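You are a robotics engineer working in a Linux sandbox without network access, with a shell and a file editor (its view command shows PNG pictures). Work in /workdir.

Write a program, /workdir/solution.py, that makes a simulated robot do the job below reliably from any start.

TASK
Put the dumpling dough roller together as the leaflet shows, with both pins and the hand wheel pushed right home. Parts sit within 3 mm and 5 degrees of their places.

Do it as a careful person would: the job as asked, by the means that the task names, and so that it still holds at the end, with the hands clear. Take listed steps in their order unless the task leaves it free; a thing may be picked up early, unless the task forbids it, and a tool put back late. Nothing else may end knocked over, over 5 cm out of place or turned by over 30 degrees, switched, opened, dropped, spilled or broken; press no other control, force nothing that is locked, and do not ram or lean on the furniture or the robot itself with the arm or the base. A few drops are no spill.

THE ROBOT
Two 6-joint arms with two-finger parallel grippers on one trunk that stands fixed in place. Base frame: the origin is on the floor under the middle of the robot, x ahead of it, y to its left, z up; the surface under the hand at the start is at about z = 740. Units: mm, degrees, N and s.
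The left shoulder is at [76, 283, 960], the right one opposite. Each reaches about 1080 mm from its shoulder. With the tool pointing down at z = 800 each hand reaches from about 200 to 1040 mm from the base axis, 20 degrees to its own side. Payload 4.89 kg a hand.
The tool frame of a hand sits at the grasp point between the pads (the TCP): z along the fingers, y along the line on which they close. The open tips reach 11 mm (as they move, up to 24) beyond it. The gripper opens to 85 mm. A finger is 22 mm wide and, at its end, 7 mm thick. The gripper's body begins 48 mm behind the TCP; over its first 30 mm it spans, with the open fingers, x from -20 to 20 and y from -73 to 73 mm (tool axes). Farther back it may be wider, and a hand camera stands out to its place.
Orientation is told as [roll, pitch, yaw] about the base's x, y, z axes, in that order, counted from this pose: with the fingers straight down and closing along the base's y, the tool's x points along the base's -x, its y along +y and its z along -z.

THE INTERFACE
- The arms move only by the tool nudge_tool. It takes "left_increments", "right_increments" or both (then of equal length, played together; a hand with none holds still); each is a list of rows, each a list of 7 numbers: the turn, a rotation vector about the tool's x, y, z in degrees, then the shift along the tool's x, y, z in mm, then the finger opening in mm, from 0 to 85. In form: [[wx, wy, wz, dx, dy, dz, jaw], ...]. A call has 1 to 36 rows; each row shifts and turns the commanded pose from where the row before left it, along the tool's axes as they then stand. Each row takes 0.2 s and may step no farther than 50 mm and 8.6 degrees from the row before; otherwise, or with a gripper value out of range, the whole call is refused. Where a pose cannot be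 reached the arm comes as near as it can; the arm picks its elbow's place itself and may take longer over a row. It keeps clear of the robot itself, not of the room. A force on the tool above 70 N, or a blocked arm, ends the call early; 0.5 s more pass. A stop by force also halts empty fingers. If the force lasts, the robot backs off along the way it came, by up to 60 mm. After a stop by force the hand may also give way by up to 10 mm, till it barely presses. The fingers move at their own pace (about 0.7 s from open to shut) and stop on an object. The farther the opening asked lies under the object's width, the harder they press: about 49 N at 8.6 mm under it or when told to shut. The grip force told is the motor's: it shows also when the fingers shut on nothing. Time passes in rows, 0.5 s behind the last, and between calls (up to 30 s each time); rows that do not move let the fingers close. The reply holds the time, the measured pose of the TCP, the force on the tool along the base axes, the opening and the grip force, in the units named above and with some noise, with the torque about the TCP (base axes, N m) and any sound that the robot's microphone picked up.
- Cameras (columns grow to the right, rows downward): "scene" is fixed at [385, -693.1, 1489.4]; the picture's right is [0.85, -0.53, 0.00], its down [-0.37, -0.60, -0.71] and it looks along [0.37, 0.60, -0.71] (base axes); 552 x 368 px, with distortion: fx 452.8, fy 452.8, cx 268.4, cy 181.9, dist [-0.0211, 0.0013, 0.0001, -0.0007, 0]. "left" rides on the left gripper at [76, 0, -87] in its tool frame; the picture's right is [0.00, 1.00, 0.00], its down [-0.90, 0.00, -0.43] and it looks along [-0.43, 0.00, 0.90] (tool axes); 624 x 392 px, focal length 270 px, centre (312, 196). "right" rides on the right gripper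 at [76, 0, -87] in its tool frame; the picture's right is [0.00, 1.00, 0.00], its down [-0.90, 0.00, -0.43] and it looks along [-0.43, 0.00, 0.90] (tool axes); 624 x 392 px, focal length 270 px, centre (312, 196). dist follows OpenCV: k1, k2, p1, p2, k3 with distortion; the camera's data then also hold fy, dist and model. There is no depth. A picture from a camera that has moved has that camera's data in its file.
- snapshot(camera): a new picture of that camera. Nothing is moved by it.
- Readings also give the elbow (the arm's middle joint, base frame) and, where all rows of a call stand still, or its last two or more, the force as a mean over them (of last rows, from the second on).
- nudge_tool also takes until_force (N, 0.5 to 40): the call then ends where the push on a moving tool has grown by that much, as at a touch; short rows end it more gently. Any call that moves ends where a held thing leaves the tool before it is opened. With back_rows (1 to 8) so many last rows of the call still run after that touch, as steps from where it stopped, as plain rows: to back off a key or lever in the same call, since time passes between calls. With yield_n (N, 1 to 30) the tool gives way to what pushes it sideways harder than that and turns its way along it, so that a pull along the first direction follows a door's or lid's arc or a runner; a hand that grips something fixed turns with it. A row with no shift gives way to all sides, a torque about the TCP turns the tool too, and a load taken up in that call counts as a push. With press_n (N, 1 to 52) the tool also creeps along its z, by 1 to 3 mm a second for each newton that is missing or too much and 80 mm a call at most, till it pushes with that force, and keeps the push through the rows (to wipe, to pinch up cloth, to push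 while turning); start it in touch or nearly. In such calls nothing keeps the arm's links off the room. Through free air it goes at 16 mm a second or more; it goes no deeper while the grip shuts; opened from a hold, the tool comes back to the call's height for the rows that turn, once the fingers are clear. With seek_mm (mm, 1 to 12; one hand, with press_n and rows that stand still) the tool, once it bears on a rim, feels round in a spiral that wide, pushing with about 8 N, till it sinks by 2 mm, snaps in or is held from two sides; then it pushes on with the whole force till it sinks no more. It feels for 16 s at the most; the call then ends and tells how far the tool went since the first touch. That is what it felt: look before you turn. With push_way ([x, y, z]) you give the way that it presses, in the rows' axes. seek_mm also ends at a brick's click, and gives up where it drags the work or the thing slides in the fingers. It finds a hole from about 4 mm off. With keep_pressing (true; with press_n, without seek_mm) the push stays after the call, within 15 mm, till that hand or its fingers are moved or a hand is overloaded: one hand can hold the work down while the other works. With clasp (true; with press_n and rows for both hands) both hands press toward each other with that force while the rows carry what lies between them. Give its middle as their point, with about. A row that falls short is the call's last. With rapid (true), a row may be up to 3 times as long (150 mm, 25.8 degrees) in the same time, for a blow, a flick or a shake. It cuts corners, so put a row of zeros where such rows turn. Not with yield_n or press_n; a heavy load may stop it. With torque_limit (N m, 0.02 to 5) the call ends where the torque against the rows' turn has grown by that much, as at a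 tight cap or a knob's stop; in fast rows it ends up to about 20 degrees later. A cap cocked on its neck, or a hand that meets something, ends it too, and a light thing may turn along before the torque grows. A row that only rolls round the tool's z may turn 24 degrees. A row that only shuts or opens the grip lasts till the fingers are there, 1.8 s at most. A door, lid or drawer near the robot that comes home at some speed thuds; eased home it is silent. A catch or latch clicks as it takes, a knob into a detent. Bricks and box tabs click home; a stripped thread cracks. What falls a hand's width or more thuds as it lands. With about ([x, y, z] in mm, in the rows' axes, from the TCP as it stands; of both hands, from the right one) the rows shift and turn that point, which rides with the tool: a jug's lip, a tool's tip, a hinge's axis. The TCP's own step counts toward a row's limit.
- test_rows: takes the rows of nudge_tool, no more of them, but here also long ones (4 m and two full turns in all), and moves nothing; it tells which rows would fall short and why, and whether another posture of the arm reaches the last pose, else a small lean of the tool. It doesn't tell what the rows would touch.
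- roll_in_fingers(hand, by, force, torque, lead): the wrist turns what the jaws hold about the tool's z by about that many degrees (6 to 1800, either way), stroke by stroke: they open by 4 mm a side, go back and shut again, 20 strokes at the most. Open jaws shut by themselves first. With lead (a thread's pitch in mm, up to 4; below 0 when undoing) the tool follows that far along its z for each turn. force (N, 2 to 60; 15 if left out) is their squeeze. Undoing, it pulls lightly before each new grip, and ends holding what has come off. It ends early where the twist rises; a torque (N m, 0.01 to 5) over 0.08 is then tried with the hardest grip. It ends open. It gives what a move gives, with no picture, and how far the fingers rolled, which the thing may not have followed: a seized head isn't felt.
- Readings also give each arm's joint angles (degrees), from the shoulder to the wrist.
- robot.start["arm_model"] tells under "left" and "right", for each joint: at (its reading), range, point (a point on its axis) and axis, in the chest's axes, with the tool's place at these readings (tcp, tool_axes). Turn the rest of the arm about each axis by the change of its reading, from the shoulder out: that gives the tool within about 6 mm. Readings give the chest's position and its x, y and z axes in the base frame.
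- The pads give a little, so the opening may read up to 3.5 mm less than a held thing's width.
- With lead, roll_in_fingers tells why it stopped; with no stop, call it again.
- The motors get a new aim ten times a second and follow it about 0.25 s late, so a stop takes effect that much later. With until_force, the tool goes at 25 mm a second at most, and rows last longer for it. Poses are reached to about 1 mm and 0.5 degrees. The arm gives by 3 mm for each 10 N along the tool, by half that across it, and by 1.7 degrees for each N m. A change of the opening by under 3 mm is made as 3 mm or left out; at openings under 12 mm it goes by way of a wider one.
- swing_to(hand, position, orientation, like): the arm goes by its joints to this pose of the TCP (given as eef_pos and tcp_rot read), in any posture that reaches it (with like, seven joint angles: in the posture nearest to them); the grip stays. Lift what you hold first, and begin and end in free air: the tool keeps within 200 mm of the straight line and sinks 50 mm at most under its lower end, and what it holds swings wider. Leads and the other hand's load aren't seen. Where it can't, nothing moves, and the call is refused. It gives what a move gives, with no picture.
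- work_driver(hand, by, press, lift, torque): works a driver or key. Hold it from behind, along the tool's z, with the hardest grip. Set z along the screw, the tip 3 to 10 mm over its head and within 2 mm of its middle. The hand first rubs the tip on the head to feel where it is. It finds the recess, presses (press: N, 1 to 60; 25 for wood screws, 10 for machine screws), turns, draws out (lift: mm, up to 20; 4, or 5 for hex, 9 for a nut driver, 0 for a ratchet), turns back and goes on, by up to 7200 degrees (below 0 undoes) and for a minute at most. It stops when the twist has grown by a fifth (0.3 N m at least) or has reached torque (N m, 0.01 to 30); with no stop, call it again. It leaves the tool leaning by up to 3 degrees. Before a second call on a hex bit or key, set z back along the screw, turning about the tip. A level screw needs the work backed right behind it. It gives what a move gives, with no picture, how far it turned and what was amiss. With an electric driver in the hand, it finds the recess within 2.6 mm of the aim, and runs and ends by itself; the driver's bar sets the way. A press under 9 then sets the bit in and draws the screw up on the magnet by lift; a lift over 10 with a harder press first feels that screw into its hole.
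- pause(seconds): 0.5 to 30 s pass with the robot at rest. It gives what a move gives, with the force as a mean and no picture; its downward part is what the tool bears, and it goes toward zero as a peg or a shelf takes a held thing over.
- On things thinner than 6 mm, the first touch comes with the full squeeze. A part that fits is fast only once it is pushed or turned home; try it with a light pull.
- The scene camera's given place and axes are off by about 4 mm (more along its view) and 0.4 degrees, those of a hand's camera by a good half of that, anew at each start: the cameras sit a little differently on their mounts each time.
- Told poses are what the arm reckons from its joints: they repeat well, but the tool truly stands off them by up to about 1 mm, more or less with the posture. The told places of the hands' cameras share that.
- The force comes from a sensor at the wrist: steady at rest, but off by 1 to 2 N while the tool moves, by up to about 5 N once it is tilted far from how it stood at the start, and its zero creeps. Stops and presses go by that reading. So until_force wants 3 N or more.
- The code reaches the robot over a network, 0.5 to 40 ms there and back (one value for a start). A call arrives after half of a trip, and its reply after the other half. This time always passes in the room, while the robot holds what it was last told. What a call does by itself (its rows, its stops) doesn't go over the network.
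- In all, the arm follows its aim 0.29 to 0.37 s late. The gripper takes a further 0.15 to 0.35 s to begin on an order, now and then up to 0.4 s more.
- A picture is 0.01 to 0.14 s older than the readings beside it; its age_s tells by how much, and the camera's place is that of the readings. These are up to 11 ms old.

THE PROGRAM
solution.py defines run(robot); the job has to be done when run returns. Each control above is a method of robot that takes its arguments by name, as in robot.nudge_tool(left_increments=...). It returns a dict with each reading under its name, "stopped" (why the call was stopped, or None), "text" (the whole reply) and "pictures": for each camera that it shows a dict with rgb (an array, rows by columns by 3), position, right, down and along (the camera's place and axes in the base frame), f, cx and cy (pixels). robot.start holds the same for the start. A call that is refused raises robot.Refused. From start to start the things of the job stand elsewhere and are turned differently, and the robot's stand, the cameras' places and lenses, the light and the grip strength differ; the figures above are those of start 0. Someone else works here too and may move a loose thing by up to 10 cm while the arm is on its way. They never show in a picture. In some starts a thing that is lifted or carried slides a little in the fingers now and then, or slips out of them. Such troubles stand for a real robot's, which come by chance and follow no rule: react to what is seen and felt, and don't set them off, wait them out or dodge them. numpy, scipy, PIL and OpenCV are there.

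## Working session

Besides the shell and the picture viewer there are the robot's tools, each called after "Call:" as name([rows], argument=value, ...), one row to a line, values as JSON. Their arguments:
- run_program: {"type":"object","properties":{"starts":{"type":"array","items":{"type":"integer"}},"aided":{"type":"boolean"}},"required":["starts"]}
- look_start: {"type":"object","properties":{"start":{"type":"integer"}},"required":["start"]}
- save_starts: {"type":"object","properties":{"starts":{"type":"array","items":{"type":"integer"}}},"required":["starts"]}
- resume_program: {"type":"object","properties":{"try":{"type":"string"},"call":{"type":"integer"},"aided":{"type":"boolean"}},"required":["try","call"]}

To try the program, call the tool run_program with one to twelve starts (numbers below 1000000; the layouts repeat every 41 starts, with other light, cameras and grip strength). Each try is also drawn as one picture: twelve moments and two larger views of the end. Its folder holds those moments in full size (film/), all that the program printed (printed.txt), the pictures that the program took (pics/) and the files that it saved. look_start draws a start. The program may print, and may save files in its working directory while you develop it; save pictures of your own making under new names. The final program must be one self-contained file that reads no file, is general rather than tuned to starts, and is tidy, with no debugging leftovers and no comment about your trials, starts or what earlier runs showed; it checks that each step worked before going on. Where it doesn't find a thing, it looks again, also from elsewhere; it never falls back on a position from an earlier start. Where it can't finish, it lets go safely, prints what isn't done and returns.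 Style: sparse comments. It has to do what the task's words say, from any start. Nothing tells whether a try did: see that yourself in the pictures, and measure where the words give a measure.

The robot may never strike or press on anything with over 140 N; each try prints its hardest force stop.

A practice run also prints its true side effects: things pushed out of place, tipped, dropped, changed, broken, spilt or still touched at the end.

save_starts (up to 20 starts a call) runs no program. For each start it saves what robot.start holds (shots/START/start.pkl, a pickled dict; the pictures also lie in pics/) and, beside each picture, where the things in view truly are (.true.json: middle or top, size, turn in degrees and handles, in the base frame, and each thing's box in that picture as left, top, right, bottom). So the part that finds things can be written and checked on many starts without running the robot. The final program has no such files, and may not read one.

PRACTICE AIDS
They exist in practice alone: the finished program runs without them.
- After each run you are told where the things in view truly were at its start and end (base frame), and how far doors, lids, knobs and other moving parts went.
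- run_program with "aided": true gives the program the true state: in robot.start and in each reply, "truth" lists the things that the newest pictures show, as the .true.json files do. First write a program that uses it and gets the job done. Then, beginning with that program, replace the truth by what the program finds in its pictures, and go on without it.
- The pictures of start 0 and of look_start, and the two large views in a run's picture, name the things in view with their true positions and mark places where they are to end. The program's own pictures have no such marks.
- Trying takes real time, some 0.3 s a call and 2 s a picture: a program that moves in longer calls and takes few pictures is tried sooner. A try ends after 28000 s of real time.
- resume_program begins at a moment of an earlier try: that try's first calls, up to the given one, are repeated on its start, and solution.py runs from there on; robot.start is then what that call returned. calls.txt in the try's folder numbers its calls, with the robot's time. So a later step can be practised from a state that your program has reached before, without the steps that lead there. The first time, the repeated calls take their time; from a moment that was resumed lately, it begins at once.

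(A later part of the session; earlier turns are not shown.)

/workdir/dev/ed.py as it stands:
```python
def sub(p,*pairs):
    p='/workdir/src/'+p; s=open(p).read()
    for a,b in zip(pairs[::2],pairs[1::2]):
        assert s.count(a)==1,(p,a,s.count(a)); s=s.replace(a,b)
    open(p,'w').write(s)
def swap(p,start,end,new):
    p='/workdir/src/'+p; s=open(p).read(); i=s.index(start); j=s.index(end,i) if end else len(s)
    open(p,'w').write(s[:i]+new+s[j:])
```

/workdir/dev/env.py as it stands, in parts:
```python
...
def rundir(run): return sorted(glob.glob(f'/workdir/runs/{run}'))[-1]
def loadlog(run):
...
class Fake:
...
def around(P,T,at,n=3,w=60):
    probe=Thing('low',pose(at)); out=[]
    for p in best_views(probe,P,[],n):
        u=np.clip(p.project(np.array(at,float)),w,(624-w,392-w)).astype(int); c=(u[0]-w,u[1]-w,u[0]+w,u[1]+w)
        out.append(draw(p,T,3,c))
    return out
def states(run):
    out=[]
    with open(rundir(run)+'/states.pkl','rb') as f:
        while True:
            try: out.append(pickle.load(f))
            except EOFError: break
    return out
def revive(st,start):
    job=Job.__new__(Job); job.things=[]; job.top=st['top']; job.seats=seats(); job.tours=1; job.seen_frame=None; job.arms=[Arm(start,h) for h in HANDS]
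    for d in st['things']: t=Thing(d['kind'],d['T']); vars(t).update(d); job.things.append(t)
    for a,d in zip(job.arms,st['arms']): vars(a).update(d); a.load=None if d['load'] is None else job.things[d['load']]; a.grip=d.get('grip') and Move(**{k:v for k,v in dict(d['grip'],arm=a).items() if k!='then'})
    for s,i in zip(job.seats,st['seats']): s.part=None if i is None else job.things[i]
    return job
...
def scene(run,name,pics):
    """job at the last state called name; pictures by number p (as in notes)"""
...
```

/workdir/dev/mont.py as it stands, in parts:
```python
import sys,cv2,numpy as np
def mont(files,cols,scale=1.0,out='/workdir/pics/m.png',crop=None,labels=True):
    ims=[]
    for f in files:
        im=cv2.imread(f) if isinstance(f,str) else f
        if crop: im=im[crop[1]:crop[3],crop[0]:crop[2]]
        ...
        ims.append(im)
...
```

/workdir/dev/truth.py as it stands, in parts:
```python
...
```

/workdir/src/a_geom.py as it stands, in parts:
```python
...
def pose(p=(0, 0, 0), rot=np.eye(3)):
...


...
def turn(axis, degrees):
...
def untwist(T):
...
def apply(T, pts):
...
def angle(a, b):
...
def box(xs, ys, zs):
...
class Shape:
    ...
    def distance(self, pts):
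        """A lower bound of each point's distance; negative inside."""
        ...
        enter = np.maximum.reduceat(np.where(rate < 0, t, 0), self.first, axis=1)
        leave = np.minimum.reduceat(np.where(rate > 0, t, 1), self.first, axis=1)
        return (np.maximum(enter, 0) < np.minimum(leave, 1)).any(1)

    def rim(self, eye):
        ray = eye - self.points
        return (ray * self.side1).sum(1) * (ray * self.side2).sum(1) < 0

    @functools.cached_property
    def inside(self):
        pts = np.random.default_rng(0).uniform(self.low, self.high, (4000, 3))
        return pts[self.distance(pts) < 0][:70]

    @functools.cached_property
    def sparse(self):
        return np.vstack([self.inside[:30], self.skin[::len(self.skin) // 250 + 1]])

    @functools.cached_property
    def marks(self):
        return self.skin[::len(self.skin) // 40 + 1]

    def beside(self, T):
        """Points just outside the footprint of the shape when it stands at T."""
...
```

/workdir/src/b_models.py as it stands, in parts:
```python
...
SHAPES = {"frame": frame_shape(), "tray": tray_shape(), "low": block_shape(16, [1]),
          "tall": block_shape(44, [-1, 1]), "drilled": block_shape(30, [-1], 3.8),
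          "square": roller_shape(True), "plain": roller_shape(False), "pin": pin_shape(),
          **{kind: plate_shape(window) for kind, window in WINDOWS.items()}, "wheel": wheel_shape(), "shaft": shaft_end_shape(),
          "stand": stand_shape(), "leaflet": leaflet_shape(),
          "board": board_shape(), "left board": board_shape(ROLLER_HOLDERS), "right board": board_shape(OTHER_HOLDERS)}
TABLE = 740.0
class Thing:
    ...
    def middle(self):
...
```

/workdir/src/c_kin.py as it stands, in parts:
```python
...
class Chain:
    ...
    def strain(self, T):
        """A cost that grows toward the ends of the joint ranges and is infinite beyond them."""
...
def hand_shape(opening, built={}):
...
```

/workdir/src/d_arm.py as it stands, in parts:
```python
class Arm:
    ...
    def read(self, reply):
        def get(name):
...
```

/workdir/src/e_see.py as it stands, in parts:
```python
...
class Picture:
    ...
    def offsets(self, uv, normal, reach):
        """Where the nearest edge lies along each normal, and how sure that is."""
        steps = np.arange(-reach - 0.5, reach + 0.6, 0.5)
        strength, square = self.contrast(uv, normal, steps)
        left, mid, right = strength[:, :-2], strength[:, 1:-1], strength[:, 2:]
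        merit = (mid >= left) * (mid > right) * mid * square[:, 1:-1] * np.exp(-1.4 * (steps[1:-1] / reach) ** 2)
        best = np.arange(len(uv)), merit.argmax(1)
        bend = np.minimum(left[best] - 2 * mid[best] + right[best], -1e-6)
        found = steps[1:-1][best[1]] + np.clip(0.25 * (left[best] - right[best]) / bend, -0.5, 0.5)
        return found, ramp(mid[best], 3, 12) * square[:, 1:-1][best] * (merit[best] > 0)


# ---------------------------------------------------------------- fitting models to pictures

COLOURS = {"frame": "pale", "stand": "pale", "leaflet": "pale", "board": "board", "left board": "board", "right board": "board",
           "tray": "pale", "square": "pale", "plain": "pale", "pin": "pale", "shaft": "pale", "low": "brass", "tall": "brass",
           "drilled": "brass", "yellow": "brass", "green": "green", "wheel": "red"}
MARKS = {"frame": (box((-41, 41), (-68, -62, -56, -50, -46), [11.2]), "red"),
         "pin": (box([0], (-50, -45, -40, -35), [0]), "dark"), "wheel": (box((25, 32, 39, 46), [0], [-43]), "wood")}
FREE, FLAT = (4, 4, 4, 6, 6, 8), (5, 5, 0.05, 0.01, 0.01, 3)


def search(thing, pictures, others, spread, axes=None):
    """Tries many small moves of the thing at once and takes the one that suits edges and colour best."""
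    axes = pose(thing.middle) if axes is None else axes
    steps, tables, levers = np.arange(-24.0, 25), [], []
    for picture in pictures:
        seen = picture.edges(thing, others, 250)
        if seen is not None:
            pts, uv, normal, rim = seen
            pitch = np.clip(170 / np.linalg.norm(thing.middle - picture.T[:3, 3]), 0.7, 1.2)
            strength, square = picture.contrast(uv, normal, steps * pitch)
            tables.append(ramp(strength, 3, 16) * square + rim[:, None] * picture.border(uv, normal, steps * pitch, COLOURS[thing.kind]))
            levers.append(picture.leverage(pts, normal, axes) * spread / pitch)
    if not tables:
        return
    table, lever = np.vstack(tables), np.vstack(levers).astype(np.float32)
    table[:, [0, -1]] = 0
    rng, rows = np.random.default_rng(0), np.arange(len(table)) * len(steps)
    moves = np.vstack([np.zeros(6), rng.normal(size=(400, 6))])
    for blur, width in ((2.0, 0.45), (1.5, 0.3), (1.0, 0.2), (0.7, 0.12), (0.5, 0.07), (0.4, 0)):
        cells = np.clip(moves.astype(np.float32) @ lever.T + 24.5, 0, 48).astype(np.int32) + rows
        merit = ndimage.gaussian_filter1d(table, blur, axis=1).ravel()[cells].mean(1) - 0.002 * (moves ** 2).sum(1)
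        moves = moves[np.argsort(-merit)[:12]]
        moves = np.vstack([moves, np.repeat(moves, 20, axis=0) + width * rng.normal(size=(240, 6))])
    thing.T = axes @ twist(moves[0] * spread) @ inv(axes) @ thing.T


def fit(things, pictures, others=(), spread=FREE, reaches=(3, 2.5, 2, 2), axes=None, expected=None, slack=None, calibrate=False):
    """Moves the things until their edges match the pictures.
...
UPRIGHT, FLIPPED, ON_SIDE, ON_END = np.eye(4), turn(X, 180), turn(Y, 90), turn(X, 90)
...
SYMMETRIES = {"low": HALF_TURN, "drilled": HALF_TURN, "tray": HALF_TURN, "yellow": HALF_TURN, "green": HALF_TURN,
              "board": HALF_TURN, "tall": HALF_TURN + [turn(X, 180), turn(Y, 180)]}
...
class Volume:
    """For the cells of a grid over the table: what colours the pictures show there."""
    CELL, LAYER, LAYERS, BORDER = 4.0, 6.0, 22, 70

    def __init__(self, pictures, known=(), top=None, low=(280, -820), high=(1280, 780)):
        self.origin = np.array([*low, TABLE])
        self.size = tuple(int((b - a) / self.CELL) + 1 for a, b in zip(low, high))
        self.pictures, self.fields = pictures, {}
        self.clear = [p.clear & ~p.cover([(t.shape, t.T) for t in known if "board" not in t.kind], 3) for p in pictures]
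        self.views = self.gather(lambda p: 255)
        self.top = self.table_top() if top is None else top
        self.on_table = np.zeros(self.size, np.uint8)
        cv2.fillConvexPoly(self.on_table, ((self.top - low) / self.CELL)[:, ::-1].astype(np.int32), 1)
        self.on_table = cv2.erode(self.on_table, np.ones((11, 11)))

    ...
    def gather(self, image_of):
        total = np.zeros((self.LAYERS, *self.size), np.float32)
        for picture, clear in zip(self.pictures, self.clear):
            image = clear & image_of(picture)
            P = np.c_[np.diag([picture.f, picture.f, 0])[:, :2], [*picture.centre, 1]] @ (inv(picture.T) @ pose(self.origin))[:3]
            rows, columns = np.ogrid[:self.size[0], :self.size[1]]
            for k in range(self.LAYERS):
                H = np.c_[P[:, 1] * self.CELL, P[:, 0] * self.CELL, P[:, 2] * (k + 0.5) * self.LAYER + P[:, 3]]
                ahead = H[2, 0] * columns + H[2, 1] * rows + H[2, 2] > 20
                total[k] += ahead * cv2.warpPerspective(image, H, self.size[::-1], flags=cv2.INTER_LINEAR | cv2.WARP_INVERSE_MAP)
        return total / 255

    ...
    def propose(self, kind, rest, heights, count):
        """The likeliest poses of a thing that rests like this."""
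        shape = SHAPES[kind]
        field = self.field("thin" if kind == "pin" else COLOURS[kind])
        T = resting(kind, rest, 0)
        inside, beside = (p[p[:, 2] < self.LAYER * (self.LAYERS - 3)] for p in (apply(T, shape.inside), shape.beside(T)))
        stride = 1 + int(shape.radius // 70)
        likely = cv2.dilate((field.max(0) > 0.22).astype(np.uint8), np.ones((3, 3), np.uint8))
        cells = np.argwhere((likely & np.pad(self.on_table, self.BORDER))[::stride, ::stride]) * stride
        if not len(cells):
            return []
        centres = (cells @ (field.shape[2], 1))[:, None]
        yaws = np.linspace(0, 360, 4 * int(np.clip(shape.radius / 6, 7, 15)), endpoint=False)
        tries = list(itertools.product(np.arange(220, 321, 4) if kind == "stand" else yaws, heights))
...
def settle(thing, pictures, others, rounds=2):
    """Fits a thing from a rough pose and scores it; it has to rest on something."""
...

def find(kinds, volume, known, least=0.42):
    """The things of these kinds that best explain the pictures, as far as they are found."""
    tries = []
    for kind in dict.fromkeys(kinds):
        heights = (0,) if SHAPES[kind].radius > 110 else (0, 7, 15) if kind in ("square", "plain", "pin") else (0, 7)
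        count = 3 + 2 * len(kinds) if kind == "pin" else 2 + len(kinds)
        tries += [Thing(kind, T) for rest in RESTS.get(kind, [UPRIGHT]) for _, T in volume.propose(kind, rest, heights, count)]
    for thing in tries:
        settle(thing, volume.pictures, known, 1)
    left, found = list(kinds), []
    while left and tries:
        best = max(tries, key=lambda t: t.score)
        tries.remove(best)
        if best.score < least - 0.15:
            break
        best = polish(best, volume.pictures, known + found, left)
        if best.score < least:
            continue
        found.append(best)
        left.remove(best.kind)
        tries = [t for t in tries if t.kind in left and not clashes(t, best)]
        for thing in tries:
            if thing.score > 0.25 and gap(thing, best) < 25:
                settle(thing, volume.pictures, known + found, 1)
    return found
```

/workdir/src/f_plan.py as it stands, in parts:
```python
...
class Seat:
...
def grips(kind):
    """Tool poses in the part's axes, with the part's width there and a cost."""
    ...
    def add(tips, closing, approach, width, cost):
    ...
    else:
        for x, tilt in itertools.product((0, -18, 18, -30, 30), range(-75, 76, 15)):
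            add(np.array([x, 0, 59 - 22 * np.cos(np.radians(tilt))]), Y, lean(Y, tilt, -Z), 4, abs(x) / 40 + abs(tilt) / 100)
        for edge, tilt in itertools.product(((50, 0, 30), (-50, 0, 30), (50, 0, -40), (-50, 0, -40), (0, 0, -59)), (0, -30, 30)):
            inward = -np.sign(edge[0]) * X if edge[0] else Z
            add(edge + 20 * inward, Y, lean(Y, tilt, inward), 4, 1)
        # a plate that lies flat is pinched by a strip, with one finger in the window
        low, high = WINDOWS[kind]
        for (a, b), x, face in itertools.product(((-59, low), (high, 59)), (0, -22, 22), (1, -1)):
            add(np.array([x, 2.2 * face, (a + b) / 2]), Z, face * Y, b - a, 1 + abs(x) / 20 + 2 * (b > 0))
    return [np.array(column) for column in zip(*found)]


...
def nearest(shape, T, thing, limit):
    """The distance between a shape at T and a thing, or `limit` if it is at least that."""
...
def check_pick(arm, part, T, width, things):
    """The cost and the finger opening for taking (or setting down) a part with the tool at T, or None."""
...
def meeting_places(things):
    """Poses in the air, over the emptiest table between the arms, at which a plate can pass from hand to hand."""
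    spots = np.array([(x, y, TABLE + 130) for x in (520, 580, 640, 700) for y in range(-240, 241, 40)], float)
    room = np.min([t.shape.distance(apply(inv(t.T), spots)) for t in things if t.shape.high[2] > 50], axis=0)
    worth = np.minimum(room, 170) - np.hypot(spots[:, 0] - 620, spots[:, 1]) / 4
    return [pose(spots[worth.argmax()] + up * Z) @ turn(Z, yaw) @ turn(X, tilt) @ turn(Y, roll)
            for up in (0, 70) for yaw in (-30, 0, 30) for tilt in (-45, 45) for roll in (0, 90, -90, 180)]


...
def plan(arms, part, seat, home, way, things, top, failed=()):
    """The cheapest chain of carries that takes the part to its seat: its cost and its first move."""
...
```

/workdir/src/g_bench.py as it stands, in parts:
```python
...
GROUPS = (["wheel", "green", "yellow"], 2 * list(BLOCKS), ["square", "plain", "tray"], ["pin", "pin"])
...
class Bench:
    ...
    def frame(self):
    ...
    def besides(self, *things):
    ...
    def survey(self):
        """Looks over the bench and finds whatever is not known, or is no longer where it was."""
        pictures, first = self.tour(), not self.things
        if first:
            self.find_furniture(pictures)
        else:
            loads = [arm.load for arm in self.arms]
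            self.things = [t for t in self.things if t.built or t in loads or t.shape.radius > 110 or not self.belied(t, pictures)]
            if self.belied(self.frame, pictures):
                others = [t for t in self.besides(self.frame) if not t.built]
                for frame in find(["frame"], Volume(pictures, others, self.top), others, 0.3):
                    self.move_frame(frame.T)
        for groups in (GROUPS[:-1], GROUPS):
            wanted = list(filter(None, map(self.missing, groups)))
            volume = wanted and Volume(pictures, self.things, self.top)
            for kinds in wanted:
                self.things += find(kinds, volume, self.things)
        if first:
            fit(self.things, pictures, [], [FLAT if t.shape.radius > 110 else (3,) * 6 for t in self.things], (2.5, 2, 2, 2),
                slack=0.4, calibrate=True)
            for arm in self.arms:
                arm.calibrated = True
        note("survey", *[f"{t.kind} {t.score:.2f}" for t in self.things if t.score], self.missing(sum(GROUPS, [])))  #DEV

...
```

View /workdir/runs/027_start18/film.png

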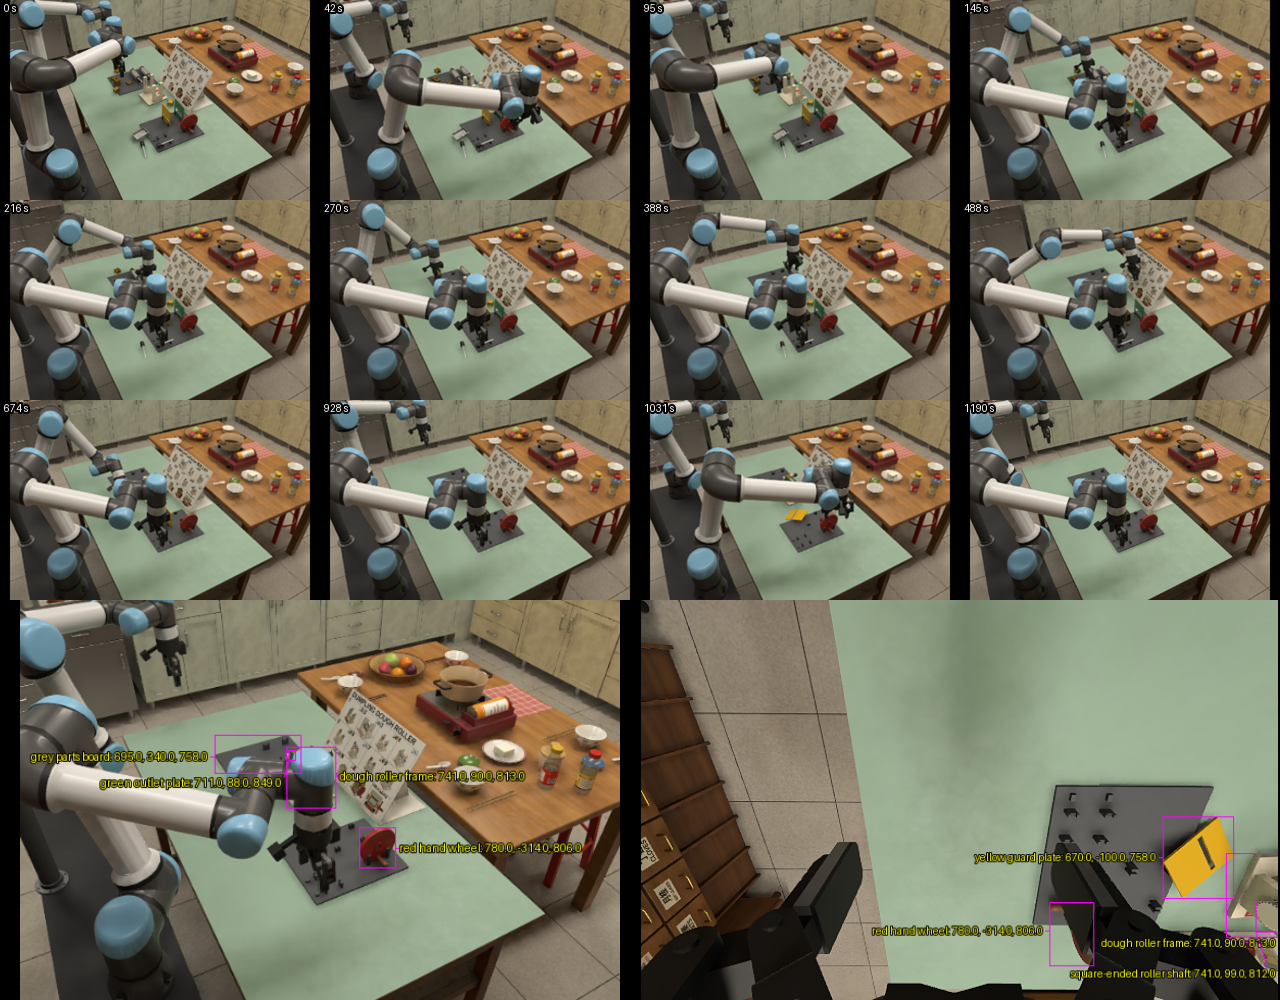

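```bash
cd /workdir && cat > /tmp/v6.py <<'E'
exec(open('/workdir/dev/env.py').read())
job,P=scene('027_start18',-2,list(range(50,66)))
part=[t for t in job.things if t.kind=='yellow'][0]
print(untwist(part.T).round(1),part.T[:3,:3].round(2),part.score, apply(part.T,box((-50,50),[0],(-59,59))).round())
mont(around(P,job.things,part.middle,4,70),4)
G,W,C=grips('yellow'); things=job.besides(part)
for g,w,c in zip(G,W,C):
    T=part.T@g; tilt=angle(T[:3,2],-Z)
    if tilt<100:
        low=apply(T,hand_shape(w+6).corners)[:,2].min()
        if low>735: print(untwist(g)[:3].round(),round(w),round(tilt),round(low,1),[round(float(a.chain.strain(T)),1) for a in job.arms],[check_pick(a,part,T,w,things) for a in job.arms],{t.kind:round(d,1) for t in things for d in [nearest(hand_shape(w+4),T,t,3)] if d<3})
E
python3 /tmp/v6.py
```

```text
[ 669.6 -101.3  758.8   70.8   24.1   31.3] [[ 0.8  -0.16  0.58]
 [ 0.6   0.23 -0.77]
 [-0.01  0.96  0.28]] 0.9636474026083177 [[ 596.  -86.  743.]
 [ 664. -177.  776.]
 [ 675.  -26.  742.]
 [ 744. -116.  775.]]
[  0.  20. -40.] 38 16 737.9 [0.0, inf] [None, None] {}
[  0.  20. -40.] 38 16 737.9 [0.0, 0.0] [None, None] {}
[-22.  20. -40.] 38 16 738.1 [0.0, 1.9] [None, None] {}
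[-22.  20. -40.] 38 16 738.1 [0.0, 0.0] [None, None] {}
[ 22.  20. -40.] 38 16 737.6 [0.0, inf] [None, None] {'frame': np.float64(-10.5), 'drilled': np.float64(-2.5), 'tall': np.float64(1.1), 'plain': np.float64(-1.2), 'pin': np.float64(-0.3), 'green': np.float64(-1.3)}
[ 22.  20. -40.] 38 16 737.6 [0.0, 0.0] [None, None] {}
[ 0. 14. 25.] 69 16 752.8 [0.0, 0.6] [(0, np.float64(72.5)), (0, np.float64(72.5))] {}
[ 0. 14. 25.] 69 16 752.8 [0.0, 0.0] [(0, np.float64(72.5)), (0, np.float64(72.5))] {}
[-22.  14.  25.] 69 16 753.0 [0.0, 0.5] [(0, np.float64(72.5)), (0, np.float64(72.5))] {}
[-22.  14.  25.] 69 16 753.0 [0.0, 0.0] [(0, np.float64(72.5)), (0, np.float64(72.5))] {}
[22. 14. 25.] 69 16 752.6 [0.0, 0.7] [(0, np.float64(72.5)), (0, np.float64(72.5))] {}
[22. 14. 25.] 69 16 752.6 [0.0, 0.0] [(0, np.float64(72.5)), (0, np.float64(72.5))] {}
```

View /workdir/pics/m.png

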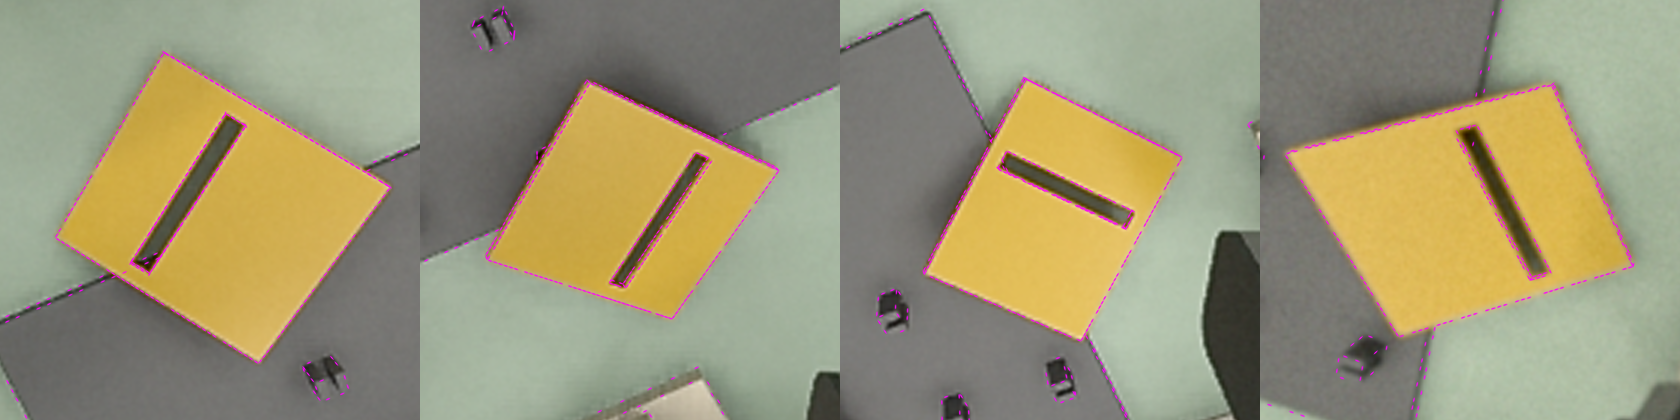

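```bash
cd /workdir && cat > /tmp/v6.py <<'E'
exec(open('/workdir/dev/env.py').read())
L=loadlog('027_start18'); S=states('027_start18'); job=revive(S[-2],Fake(L[0][2]))
part=[t for t in job.things if t.kind=='yellow'][0]
seat=[s for s in job.seats if s.kind=='yellow'][0]
cp,cs=check_pick,check_seat; log=[]
def check_pick(arm,p,T,w,things):
    r=cp(arm,p,T,w,things); log.append(('pick',arm.hand,round(w),p is part,r is not None)); return r
def check_seat(arm,*a):
    r=cs(arm,*a); log.append(('seat',arm.hand,r is not None)); return r
t=time.time(); print(plan(job.arms,part,seat,job.frame.T@seat.T,-Z,job.things,job.top),time.time()-t,Counter(log))
print(meeting_places(job.besides(part))[0][:3,3])
E
python3 /tmp/v6.py
```

```text
(inf, None) 0.4315800666809082 Counter({('seat', 'right', False): 4, ('pick', 'right', 4, False, True): 4, ('seat', 'left', True): 3, ('pick', 'left', 69, False, True): 3, ('pick', 'right', 4, False, False): 2, ('pick', 'left', 4, False, False): 2, ('pick', 'left', 69, True, True): 1})
[520. -40. 870.]
```

```bash
cd /workdir && sed -n '75,190p' src/a_geom.py
```

```text
def swing(a, b):
    """The least rotation that takes direction a to direction b."""
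    return turn(unit(np.cross(a, b)), angle(a, b))


# ---------------------------------------------------------------- shapes

def box(xs, ys, zs):
    return np.array(list(itertools.product(xs, ys, zs)), float)


def ring(axis, at, radius, centre=(0, 0), sides=24):
    t = (np.arange(sides) + 0.5) * 2 * np.pi / sides
    flat = np.c_[centre[0] + radius * np.cos(t), centre[1] + radius * np.sin(t)]
    return np.insert(flat, axis, at, axis=1)


def lathe(axis, profile, centre=(0, 0), sides=24):
    return np.vstack([ring(axis, at, r, centre, sides) for at, r in profile])


def prism(axis, ends, outline):
    return np.vstack([np.insert(np.array(outline, float), axis, at, axis=1) for at in ends])


def loop(pts):
    return np.vstack([pts, pts[:1]])


def oblong(axis, at, us, vs):
    return loop(prism(axis, [at], [(us[0], vs[0]), (us[1], vs[0]), (us[1], vs[1]), (us[0], vs[1])]))


def along_line(a, b, spacing):
    n = max(1, int(round(np.linalg.norm(b - a) / spacing)))
    return a + (np.arange(n)[:, None] + 0.5) / n * (b - a)


class Shape:
    """A union of convex solids, with points along its edges and along drawn lines."""

    def __init__(self, solids, lines=(), spacing=3.0):
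        self.solids, planes, rows = [], [], []
        for pts in solids:
            hull = ConvexHull(pts)
            self.solids.append(pts[hull.vertices])
            planes.append(hull.equations[np.unique(hull.equations.round(4) + 0.0, axis=0, return_index=True)[1]])
            normals = hull.equations[:, :3]
            for i, k in np.ndindex(hull.neighbors.shape):
                j = hull.neighbors[i, k]
                if i < j and normals[i] @ normals[j] < 0.9999:
                    a, b = pts[np.delete(hull.simplices[i], k)]
                    rows += [np.r_[p, unit(b - a), normals[i], normals[j]] for p in along_line(a, b, spacing)]
        self.planes = np.vstack(planes)
        self.first = np.cumsum([0] + [len(p) for p in planes[:-1]])
        self.corners = np.vstack(self.solids)
        self.low, self.high = self.corners.min(0), self.corners.max(0)
        self.middle = (self.low + self.high) / 2
        self.radius = np.linalg.norm(self.corners - self.middle, axis=1).max()
        rows = np.array(rows)
        self.skin = np.vstack([rows[:, :3], self.corners])
        p, t, n1, n2 = np.split(rows, 4, axis=1)
        sharp = (n1 * n2).sum(1) < 0.75
        # an edge of one solid is an edge of the union unless a neighbour continues it flush or buries it
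        filled = sum(self.distance(p + 0.1 * (np.cos(a) * n1 + np.sin(a) * np.cross(t, n1))) < 0
                     for a in (np.arange(12) + 0.5) * np.pi / 6)
        keep = np.where(sharp, (filled != 6) & (filled < 12), filled <= 6)
        drawn = np.array([np.r_[q, unit(b - a), np.zeros(6)] for line in lines
                          for a, b in zip(line, line[1:]) for q in along_line(a, b, spacing)]).reshape(-1, 12)
        self.points, self.tangents, self.side1, self.side2 = np.split(np.vstack([rows[keep], drawn]), 4, axis=1)
        self.sharp = np.r_[sharp[keep], np.ones(len(drawn), bool)]
        self.coloured = np.ones(len(self.points), bool)

    def distance(self, pts):
        """A lower bound of each point's distance; negative inside."""
        return np.maximum.reduceat(pts @ self.planes[:, :3].T + self.planes[:, 3], self.first, axis=1).min(1)

    def hides(self, eye, pts, margin=-0.15):
        start = self.planes[:, :3] @ eye + self.planes[:, 3] - margin
        rate = (pts - eye) @ self.planes[:, :3].T
        rate[np.abs(rate) < 1e-9] = 1e-9
        t = -start / rate
        enter = np.maximum.reduceat(np.where(rate < 0, t, 0), self.first, axis=1)
        leave = np.minimum.reduceat(np.where(rate > 0, t, 1), self.first, axis=1)
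        return (np.maximum(enter, 0) < np.minimum(leave, 1)).any(1)

    def rim(self, eye):
        ray = eye - self.points
        return (ray * self.side1).sum(1) * (ray * self.side2).sum(1) < 0

    def inside(self):
        pts = np.random.default_rng(0).uniform(self.low, self.high, (4000, 3))
        return pts[self.distance(pts) < 0][:70]

    def sparse(self):
        return np.vstack([self.inside[:30], self.skin[::len(self.skin) // 250 + 1]])

    def marks(self):
        return self.skin[::len(self.skin) // 40 + 1]

    def beside(self, T):
        """Points just outside the footprint of the shape when it stands at T."""
        corners, back = apply(T, self.corners), inv(T)
        pts = np.random.default_rng(0).uniform(corners.min(0) - (14, 14, 0), corners.max(0) + (14, 14, 0), (3000, 3))
        pts = pts[self.distance(apply(back, pts)) < 14]
        return pts[~self.hides(apply(back, 1e5 * Z), apply(back, pts - 300 * Z), 4.0)][:70]
```

```bash
cd /workdir && cat > /tmp/e1.py <<'E'
exec(open('/workdir/dev/ed.py').read())
sub('f_plan.py','''    return [pose(spots[worth.argmax()] + up * Z) @ turn(Z, yaw) @ turn(X, tilt) @ turn(Y, roll)
            for up in (0, 70) for yaw in (-30, 0, 30) for tilt in (-45, 45) for roll in (0, 90, -90, 180)]
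''','''    facings = turn(X, -45), turn(X, 45), turn(Z, 90) @ turn(Y, 45)
    return [pose(spots[worth.argmax()] + up * Z) @ turn(Z, yaw) @ facing @ turn(Y, roll)
            for up in (0, 70) for yaw in (-30, 0, 30) for facing in facings for roll in (0, 90, -90, 180)]
''','''        for (a, b), x, face in itertools.product(((-59, low), (high, 59)), (0, -22, 22), (1, -1)):
            add(np.array([x, 2.2 * face, (a + b) / 2]), Z, face * Y, b - a, 1 + abs(x) / 20 + 2 * (b > 0))
''','''        for (a, b), x, face, depth in itertools.product(((-59, low), (high, 59)), (0, -22, 22), (1, -1), (2.2, 0.5)):
            add(np.array([x, depth * face, (a + b) / 2]), Z, face * Y, b - a, 1 + abs(x) / 20 + 2 * (b > 0) + 3 * (depth < 2))
''')
sub('a_geom.py','''    @functools.cached_property
    def sparse(self):''','''    @functools.cached_property
    def halo(self):
        pts = np.random.default_rng(0).uniform(self.low - 12, self.high + 12, (4000, 3))
        return pts[np.abs(self.distance(pts) - 8) < 4][:70]

    @functools.cached_property
    def sparse(self):''')
sub('e_see.py','''    CELL, LAYER, LAYERS, BORDER = 4.0, 6.0, 22, 70

    def __init__(self, pictures, known=(), top=None, low=(280, -820), high=(1280, 780)):
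        self.origin = np.array([*low, TABLE])
''','''    CELL, LAYER, BORDER = 4.0, 6.0, 70

    def __init__(self, pictures, known=(), top=None, layers=22, low=(280, -820), high=(1280, 780)):
        self.origin, self.layers = np.array([*low, TABLE]), layers
''','''np.zeros((self.LAYERS, *self.size)''','''np.zeros((self.layers, *self.size)''','''range(self.LAYERS)''','''range(self.layers)''','''(self.LAYERS - 3)''','''(self.layers - 3)''',
'''        return found


def gap(a, b):''','''        return found

    def tumbled(self, kind, count):
        """The likeliest poses of a thing that has fallen, and may lean or lie on anything."""
        shape, rng, found = SHAPES[kind], np.random.default_rng(0), []
        field = self.field("thin" if kind == "pin" else COLOURS[kind])
        blobs = ndimage.uniform_filter(np.maximum(field, 0), (2, 3, 3)) * np.pad(self.on_table, self.BORDER)
        cell, corner = np.array((self.CELL, self.CELL, self.LAYER)), self.origin - (*[self.BORDER * self.CELL] * 2, -self.LAYER / 2)

        def probe(field, pts, at, rot):
            i, j, k = (((pts - shape.middle) @ rot.transpose(0, 2, 1) + at[:, None] - corner) / cell).round().astype(int).T
            return np.where(k < 0, -0.5, field[np.clip(k, 0, self.layers - 1), i, j]).T

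        for _ in range(3):
            k, i, j = np.unravel_index(blobs.argmax(), blobs.shape)
            if blobs[k, i, j] < 0.2:
                break
            reach = int(shape.radius / self.CELL) + 3
            blobs[:, i - reach:i + reach, j - reach:j + reach] = 0
            at = corner + cell * (i, j, k) + rng.normal(0, 0.4 * shape.radius, (4000, 3)).clip(-60, 60)
            rot = Rotation.random(len(at), rng).as_matrix()
            merit = np.full(len(at), -np.inf)
            for keep, step in ((4000, 0), *[(600, 1)] * 8, *[(200, 0.5)] * 14, *[(200, 0.2)] * 10):
                best = np.argsort(-merit)[:keep]
                at, rot, merit = at[best], rot[best], merit[best]
                new = at + rng.normal(0, 7 * step, at.shape), Rotation.from_rotvec(rng.normal(0, 0.25 * step, at.shape)).as_matrix() @ rot
                value = probe(field, shape.inside, *new).mean(1) - 0.7 * np.maximum(probe(field, shape.halo, *new), 0).mean(1)
                if kind in MARKS:
                    value += 0.4 * np.maximum(probe(self.field(MARKS[kind][1]), MARKS[kind][0], *new), 0).mean(1)
                better = value > merit
                at[better], rot[better], merit[better] = new[0][better], new[1][better], value[better]
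            found += [(m, pose(p, R) @ pose(-shape.middle)) for m, p, R in zip(merit, at, rot)]
        chosen = []
        for _, T in sorted(found, key=lambda option: -option[0]):
            if len(chosen) < count and all(np.abs(T @ S - other)[:3].dot((12, 12, 12, 1)).max() > 12
                                           for other in chosen for S in SYMMETRIES.get(kind, [UPRIGHT])):
                chosen.append(T)
        return chosen


def gap(a, b):''','''def find(kinds, volume, known, least=0.42):''','''def find(kinds, volume, known, least=0.42, fallen=False):''',
'''    for thing in tries:
        settle(thing, volume.pictures, known, 1)
    left, found''','''        tries += [Thing(kind, T) for T in volume.tumbled(kind, 24)] if fallen else []
    for thing in tries:
        settle(thing, volume.pictures, known, 1 + fallen)
    left, found''')
swap('g_bench.py','''        for groups in (GROUPS[:-1], GROUPS):''','''            fit(self.things, pictures, [], [FLAT if''','''        for groups in (GROUPS[:-1], GROUPS) * first:
            volume = Volume(pictures, self.things, self.top)
            for kinds in filter(None, map(self.missing, groups)):
                self.things += find(kinds, volume, self.things)
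        for kinds in filter(None, map(self.missing, GROUPS)):
            alike = [t for t in self.things if t.kind == "leaflet" or COLOURS[t.kind] in map(COLOURS.get, kinds)]
            self.things += find(kinds, Volume(pictures, alike, self.top, 34), self.things, fallen=True)
        if first:
''')
E
python3 /tmp/e1.py; python3 /tmp/v6.py
cat >> dev/env.py <<'E'
def drops(run):
    """for each survey after a DROPPED/LEFT: (job before, part kind, pictures, truth list)"""
    import re
    d=rundir(run); lines=open(d+'/notes.txt').read().split('\n'); S=states(run); L=loadlog(run); out=[]
    snaps=[i for i,(n,kw,rep) in enumerate(L) if n=='snapshot']
    for i,l in enumerate(lines):
        if 'DROPPED' in l or 'left the tool' in l:
            c,p0=int(l.split()[0][1:]),int(l.split()[1][1:]); nxt=[x for x in lines[i:] if ' survey ' in x]
            if not nxt: continue
            p1=int(nxt[0].split()[1][1:]); si=max(k for k,s in enumerate(S) if s['call']<c)
            out.append((si,list(range(p0+1,p1+1)),l))
    return out
def refind(run,si,pp):
    job,P=scene(run,si,pp); part=[a.load for a in job.arms if a.load][0]; job.things.remove(part)
    for a in job.arms: a.load=None
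    job.tour=lambda: P; known=list(job.things); t=time.time(); job.survey()
    return job,P,part.kind,[t for t in job.things if t not in known],time.time()-t
E
cat > /tmp/v7.py <<'E'
exec(open('/workdir/dev/env.py').read())
_n=note; note=lambda *a: None
ims=[]
for run in sys.argv[1:]:
    for si,pp,l in drops(run):
        if len(pp)<6: continue
        job,P,kind,new,dt=refind(run,si,pp)
        print(run,kind,[(t.kind,round(t.score,2),t.middle.round().tolist(),t.T[2,:3].round(2).tolist()) for t in new],round(dt),flush=True)
        for t in new[:1]: ims+=around(P,[t],t.middle,1,50)
mont(ims,5,out='/workdir/pics/m%s.png'%os.environ.get('K',''))
E
python3 /tmp/v7.py 027_start18 026_start28 026_start37 026_start43 & K=2 python3 /tmp/v7.py 022_start11 022_start3 022_start1 022_start14; wait
```

```text
(np.float64(14.480785020871457), <__main__.Move object at 0x7ff5f0253ed0>) 0.43798041343688965 Counter({('seat', 'right', True): 1, ('pick', 'left', 38, True, True): 1, ('pick', 'left', 38, False, True): 1, ('pick', 'right', 4, False, True): 1})
[520. -40. 870.]
027_start18 green [('green', 0.91, [646.0, -88.0, 747.0], [-0.06, -1.0, 0.03])] 5
022_start11 tray [('tray', 0.67, [530.0, -381.0, 752.0], [-0.0, -0.04, 1.0])] 7
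027_start18 yellow [('yellow', 0.96, [670.0, -101.0, 758.0], [-0.01, 0.96, 0.28])] 6
022_start11 tray [('tray', 0.67, [530.0, -381.0, 752.0], [-0.0, -0.04, 1.0])] 7
026_start28 drilled [('drilled', np.float64(0.76), [717.0, 159.0, 763.0], [0.01, 0.04, 1.0])] 5
022_start11 drilled [('drilled', np.float64(0.7), [757.0, 115.0, 762.0], [-0.09, 0.06, 0.99])] 6
026_start37 drilled [('drilled', np.float64(0.85), [708.0, 128.0, 761.0], [-0.01, 0.0, 1.0])] 6
022_start11 drilled [('drilled', np.float64(0.7), [757.0, 115.0, 762.0], [-0.09, 0.06, 0.99])] 6
026_start43 pin [('pin', 0.97, [608.0, -542.0, 751.0], [0.12, -0.08, 0.99])] 7
022_start3 plain [('plain', 0.63, [553.0, 474.0, 764.0], [-0.02, 0.24, 0.97])] 6
022_start3 plain [('plain', 0.63, [553.0, 474.0, 764.0], [-0.02, 0.24, 0.97])] 6
022_start3 pin [('pin', 0.9, [644.0, -394.0, 765.0], [0.15, 0.12, 0.98])] 6
022_start3 pin [('pin', 0.9, [644.0, -394.0, 765.0], [0.15, 0.12, 0.98])] 6Traceback (most recent call last):
  File "/tmp/v7.py", line 7, in <module>
    job,P,kind,new,dt=refind(run,si,pp)
                      ~~~~~~^^^^^^^^^^^
  File "<string>", line 111, in refind
IndexError: list index out of range
```

```bash
cd /workdir && ls && ls dev src runs 2>/dev/null | head -100 && wc -l src/*
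```

```text
dev
pics
runs
shots
solution.py
src
start0
dev:
b22s.pkl
base0.py
both.sh
build.py
bundle.py
drop.py
dry.py
ed.py
env.py
grip.py
hook.py
leaf.py
meas.py
mont.py
ov.py
plans.py
resume.py
resurvey.py
seats.py
shapefit.py
surv.py
synth.py
tab.py
tr.sh
truth.py
why.py
world0.pkl
world1.pkl
world12.pkl
world13.pkl
world2.pkl
world21.pkl
world35.pkl
world9.pkl
worlds
worlds.py

runs:
002_start1
005_start36
006_start36
007_start36
008_start36
009_start22
010_start22
011_start22
012_start0
012_start1
012_start12
012_start13
012_start2
012_start21
012_start35
012_start9
013_start36
014_start36
015_start36
016_start36
017_start0
017_start12
017_start34
017_start36
018_start10
018_start11
018_start3
018_start34
018_start36
018_start39
019_start0
019_start36
020_start10
021_start0
021_start10
022_start1
022_start11
022_start14
022_start15
022_start17
022_start2
022_start3
022_start5
022_start6
022_start9
023_start23
023_start4
023_start7
024_start0
025_start23
026_start18
026_start28
026_start30
026_start37
026_start43
026_start44
026_start46
026_start52
026_start58
026_start64
027_start18
   189 src/a_geom.py
   117 src/b_models.py
    96 src/c_kin.py
    92 src/d_arm.py
   493 src/e_see.py
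   433 src/f_plan.py
   226 src/g_bench.py
   389 src/h_job.py
  2035 total
```

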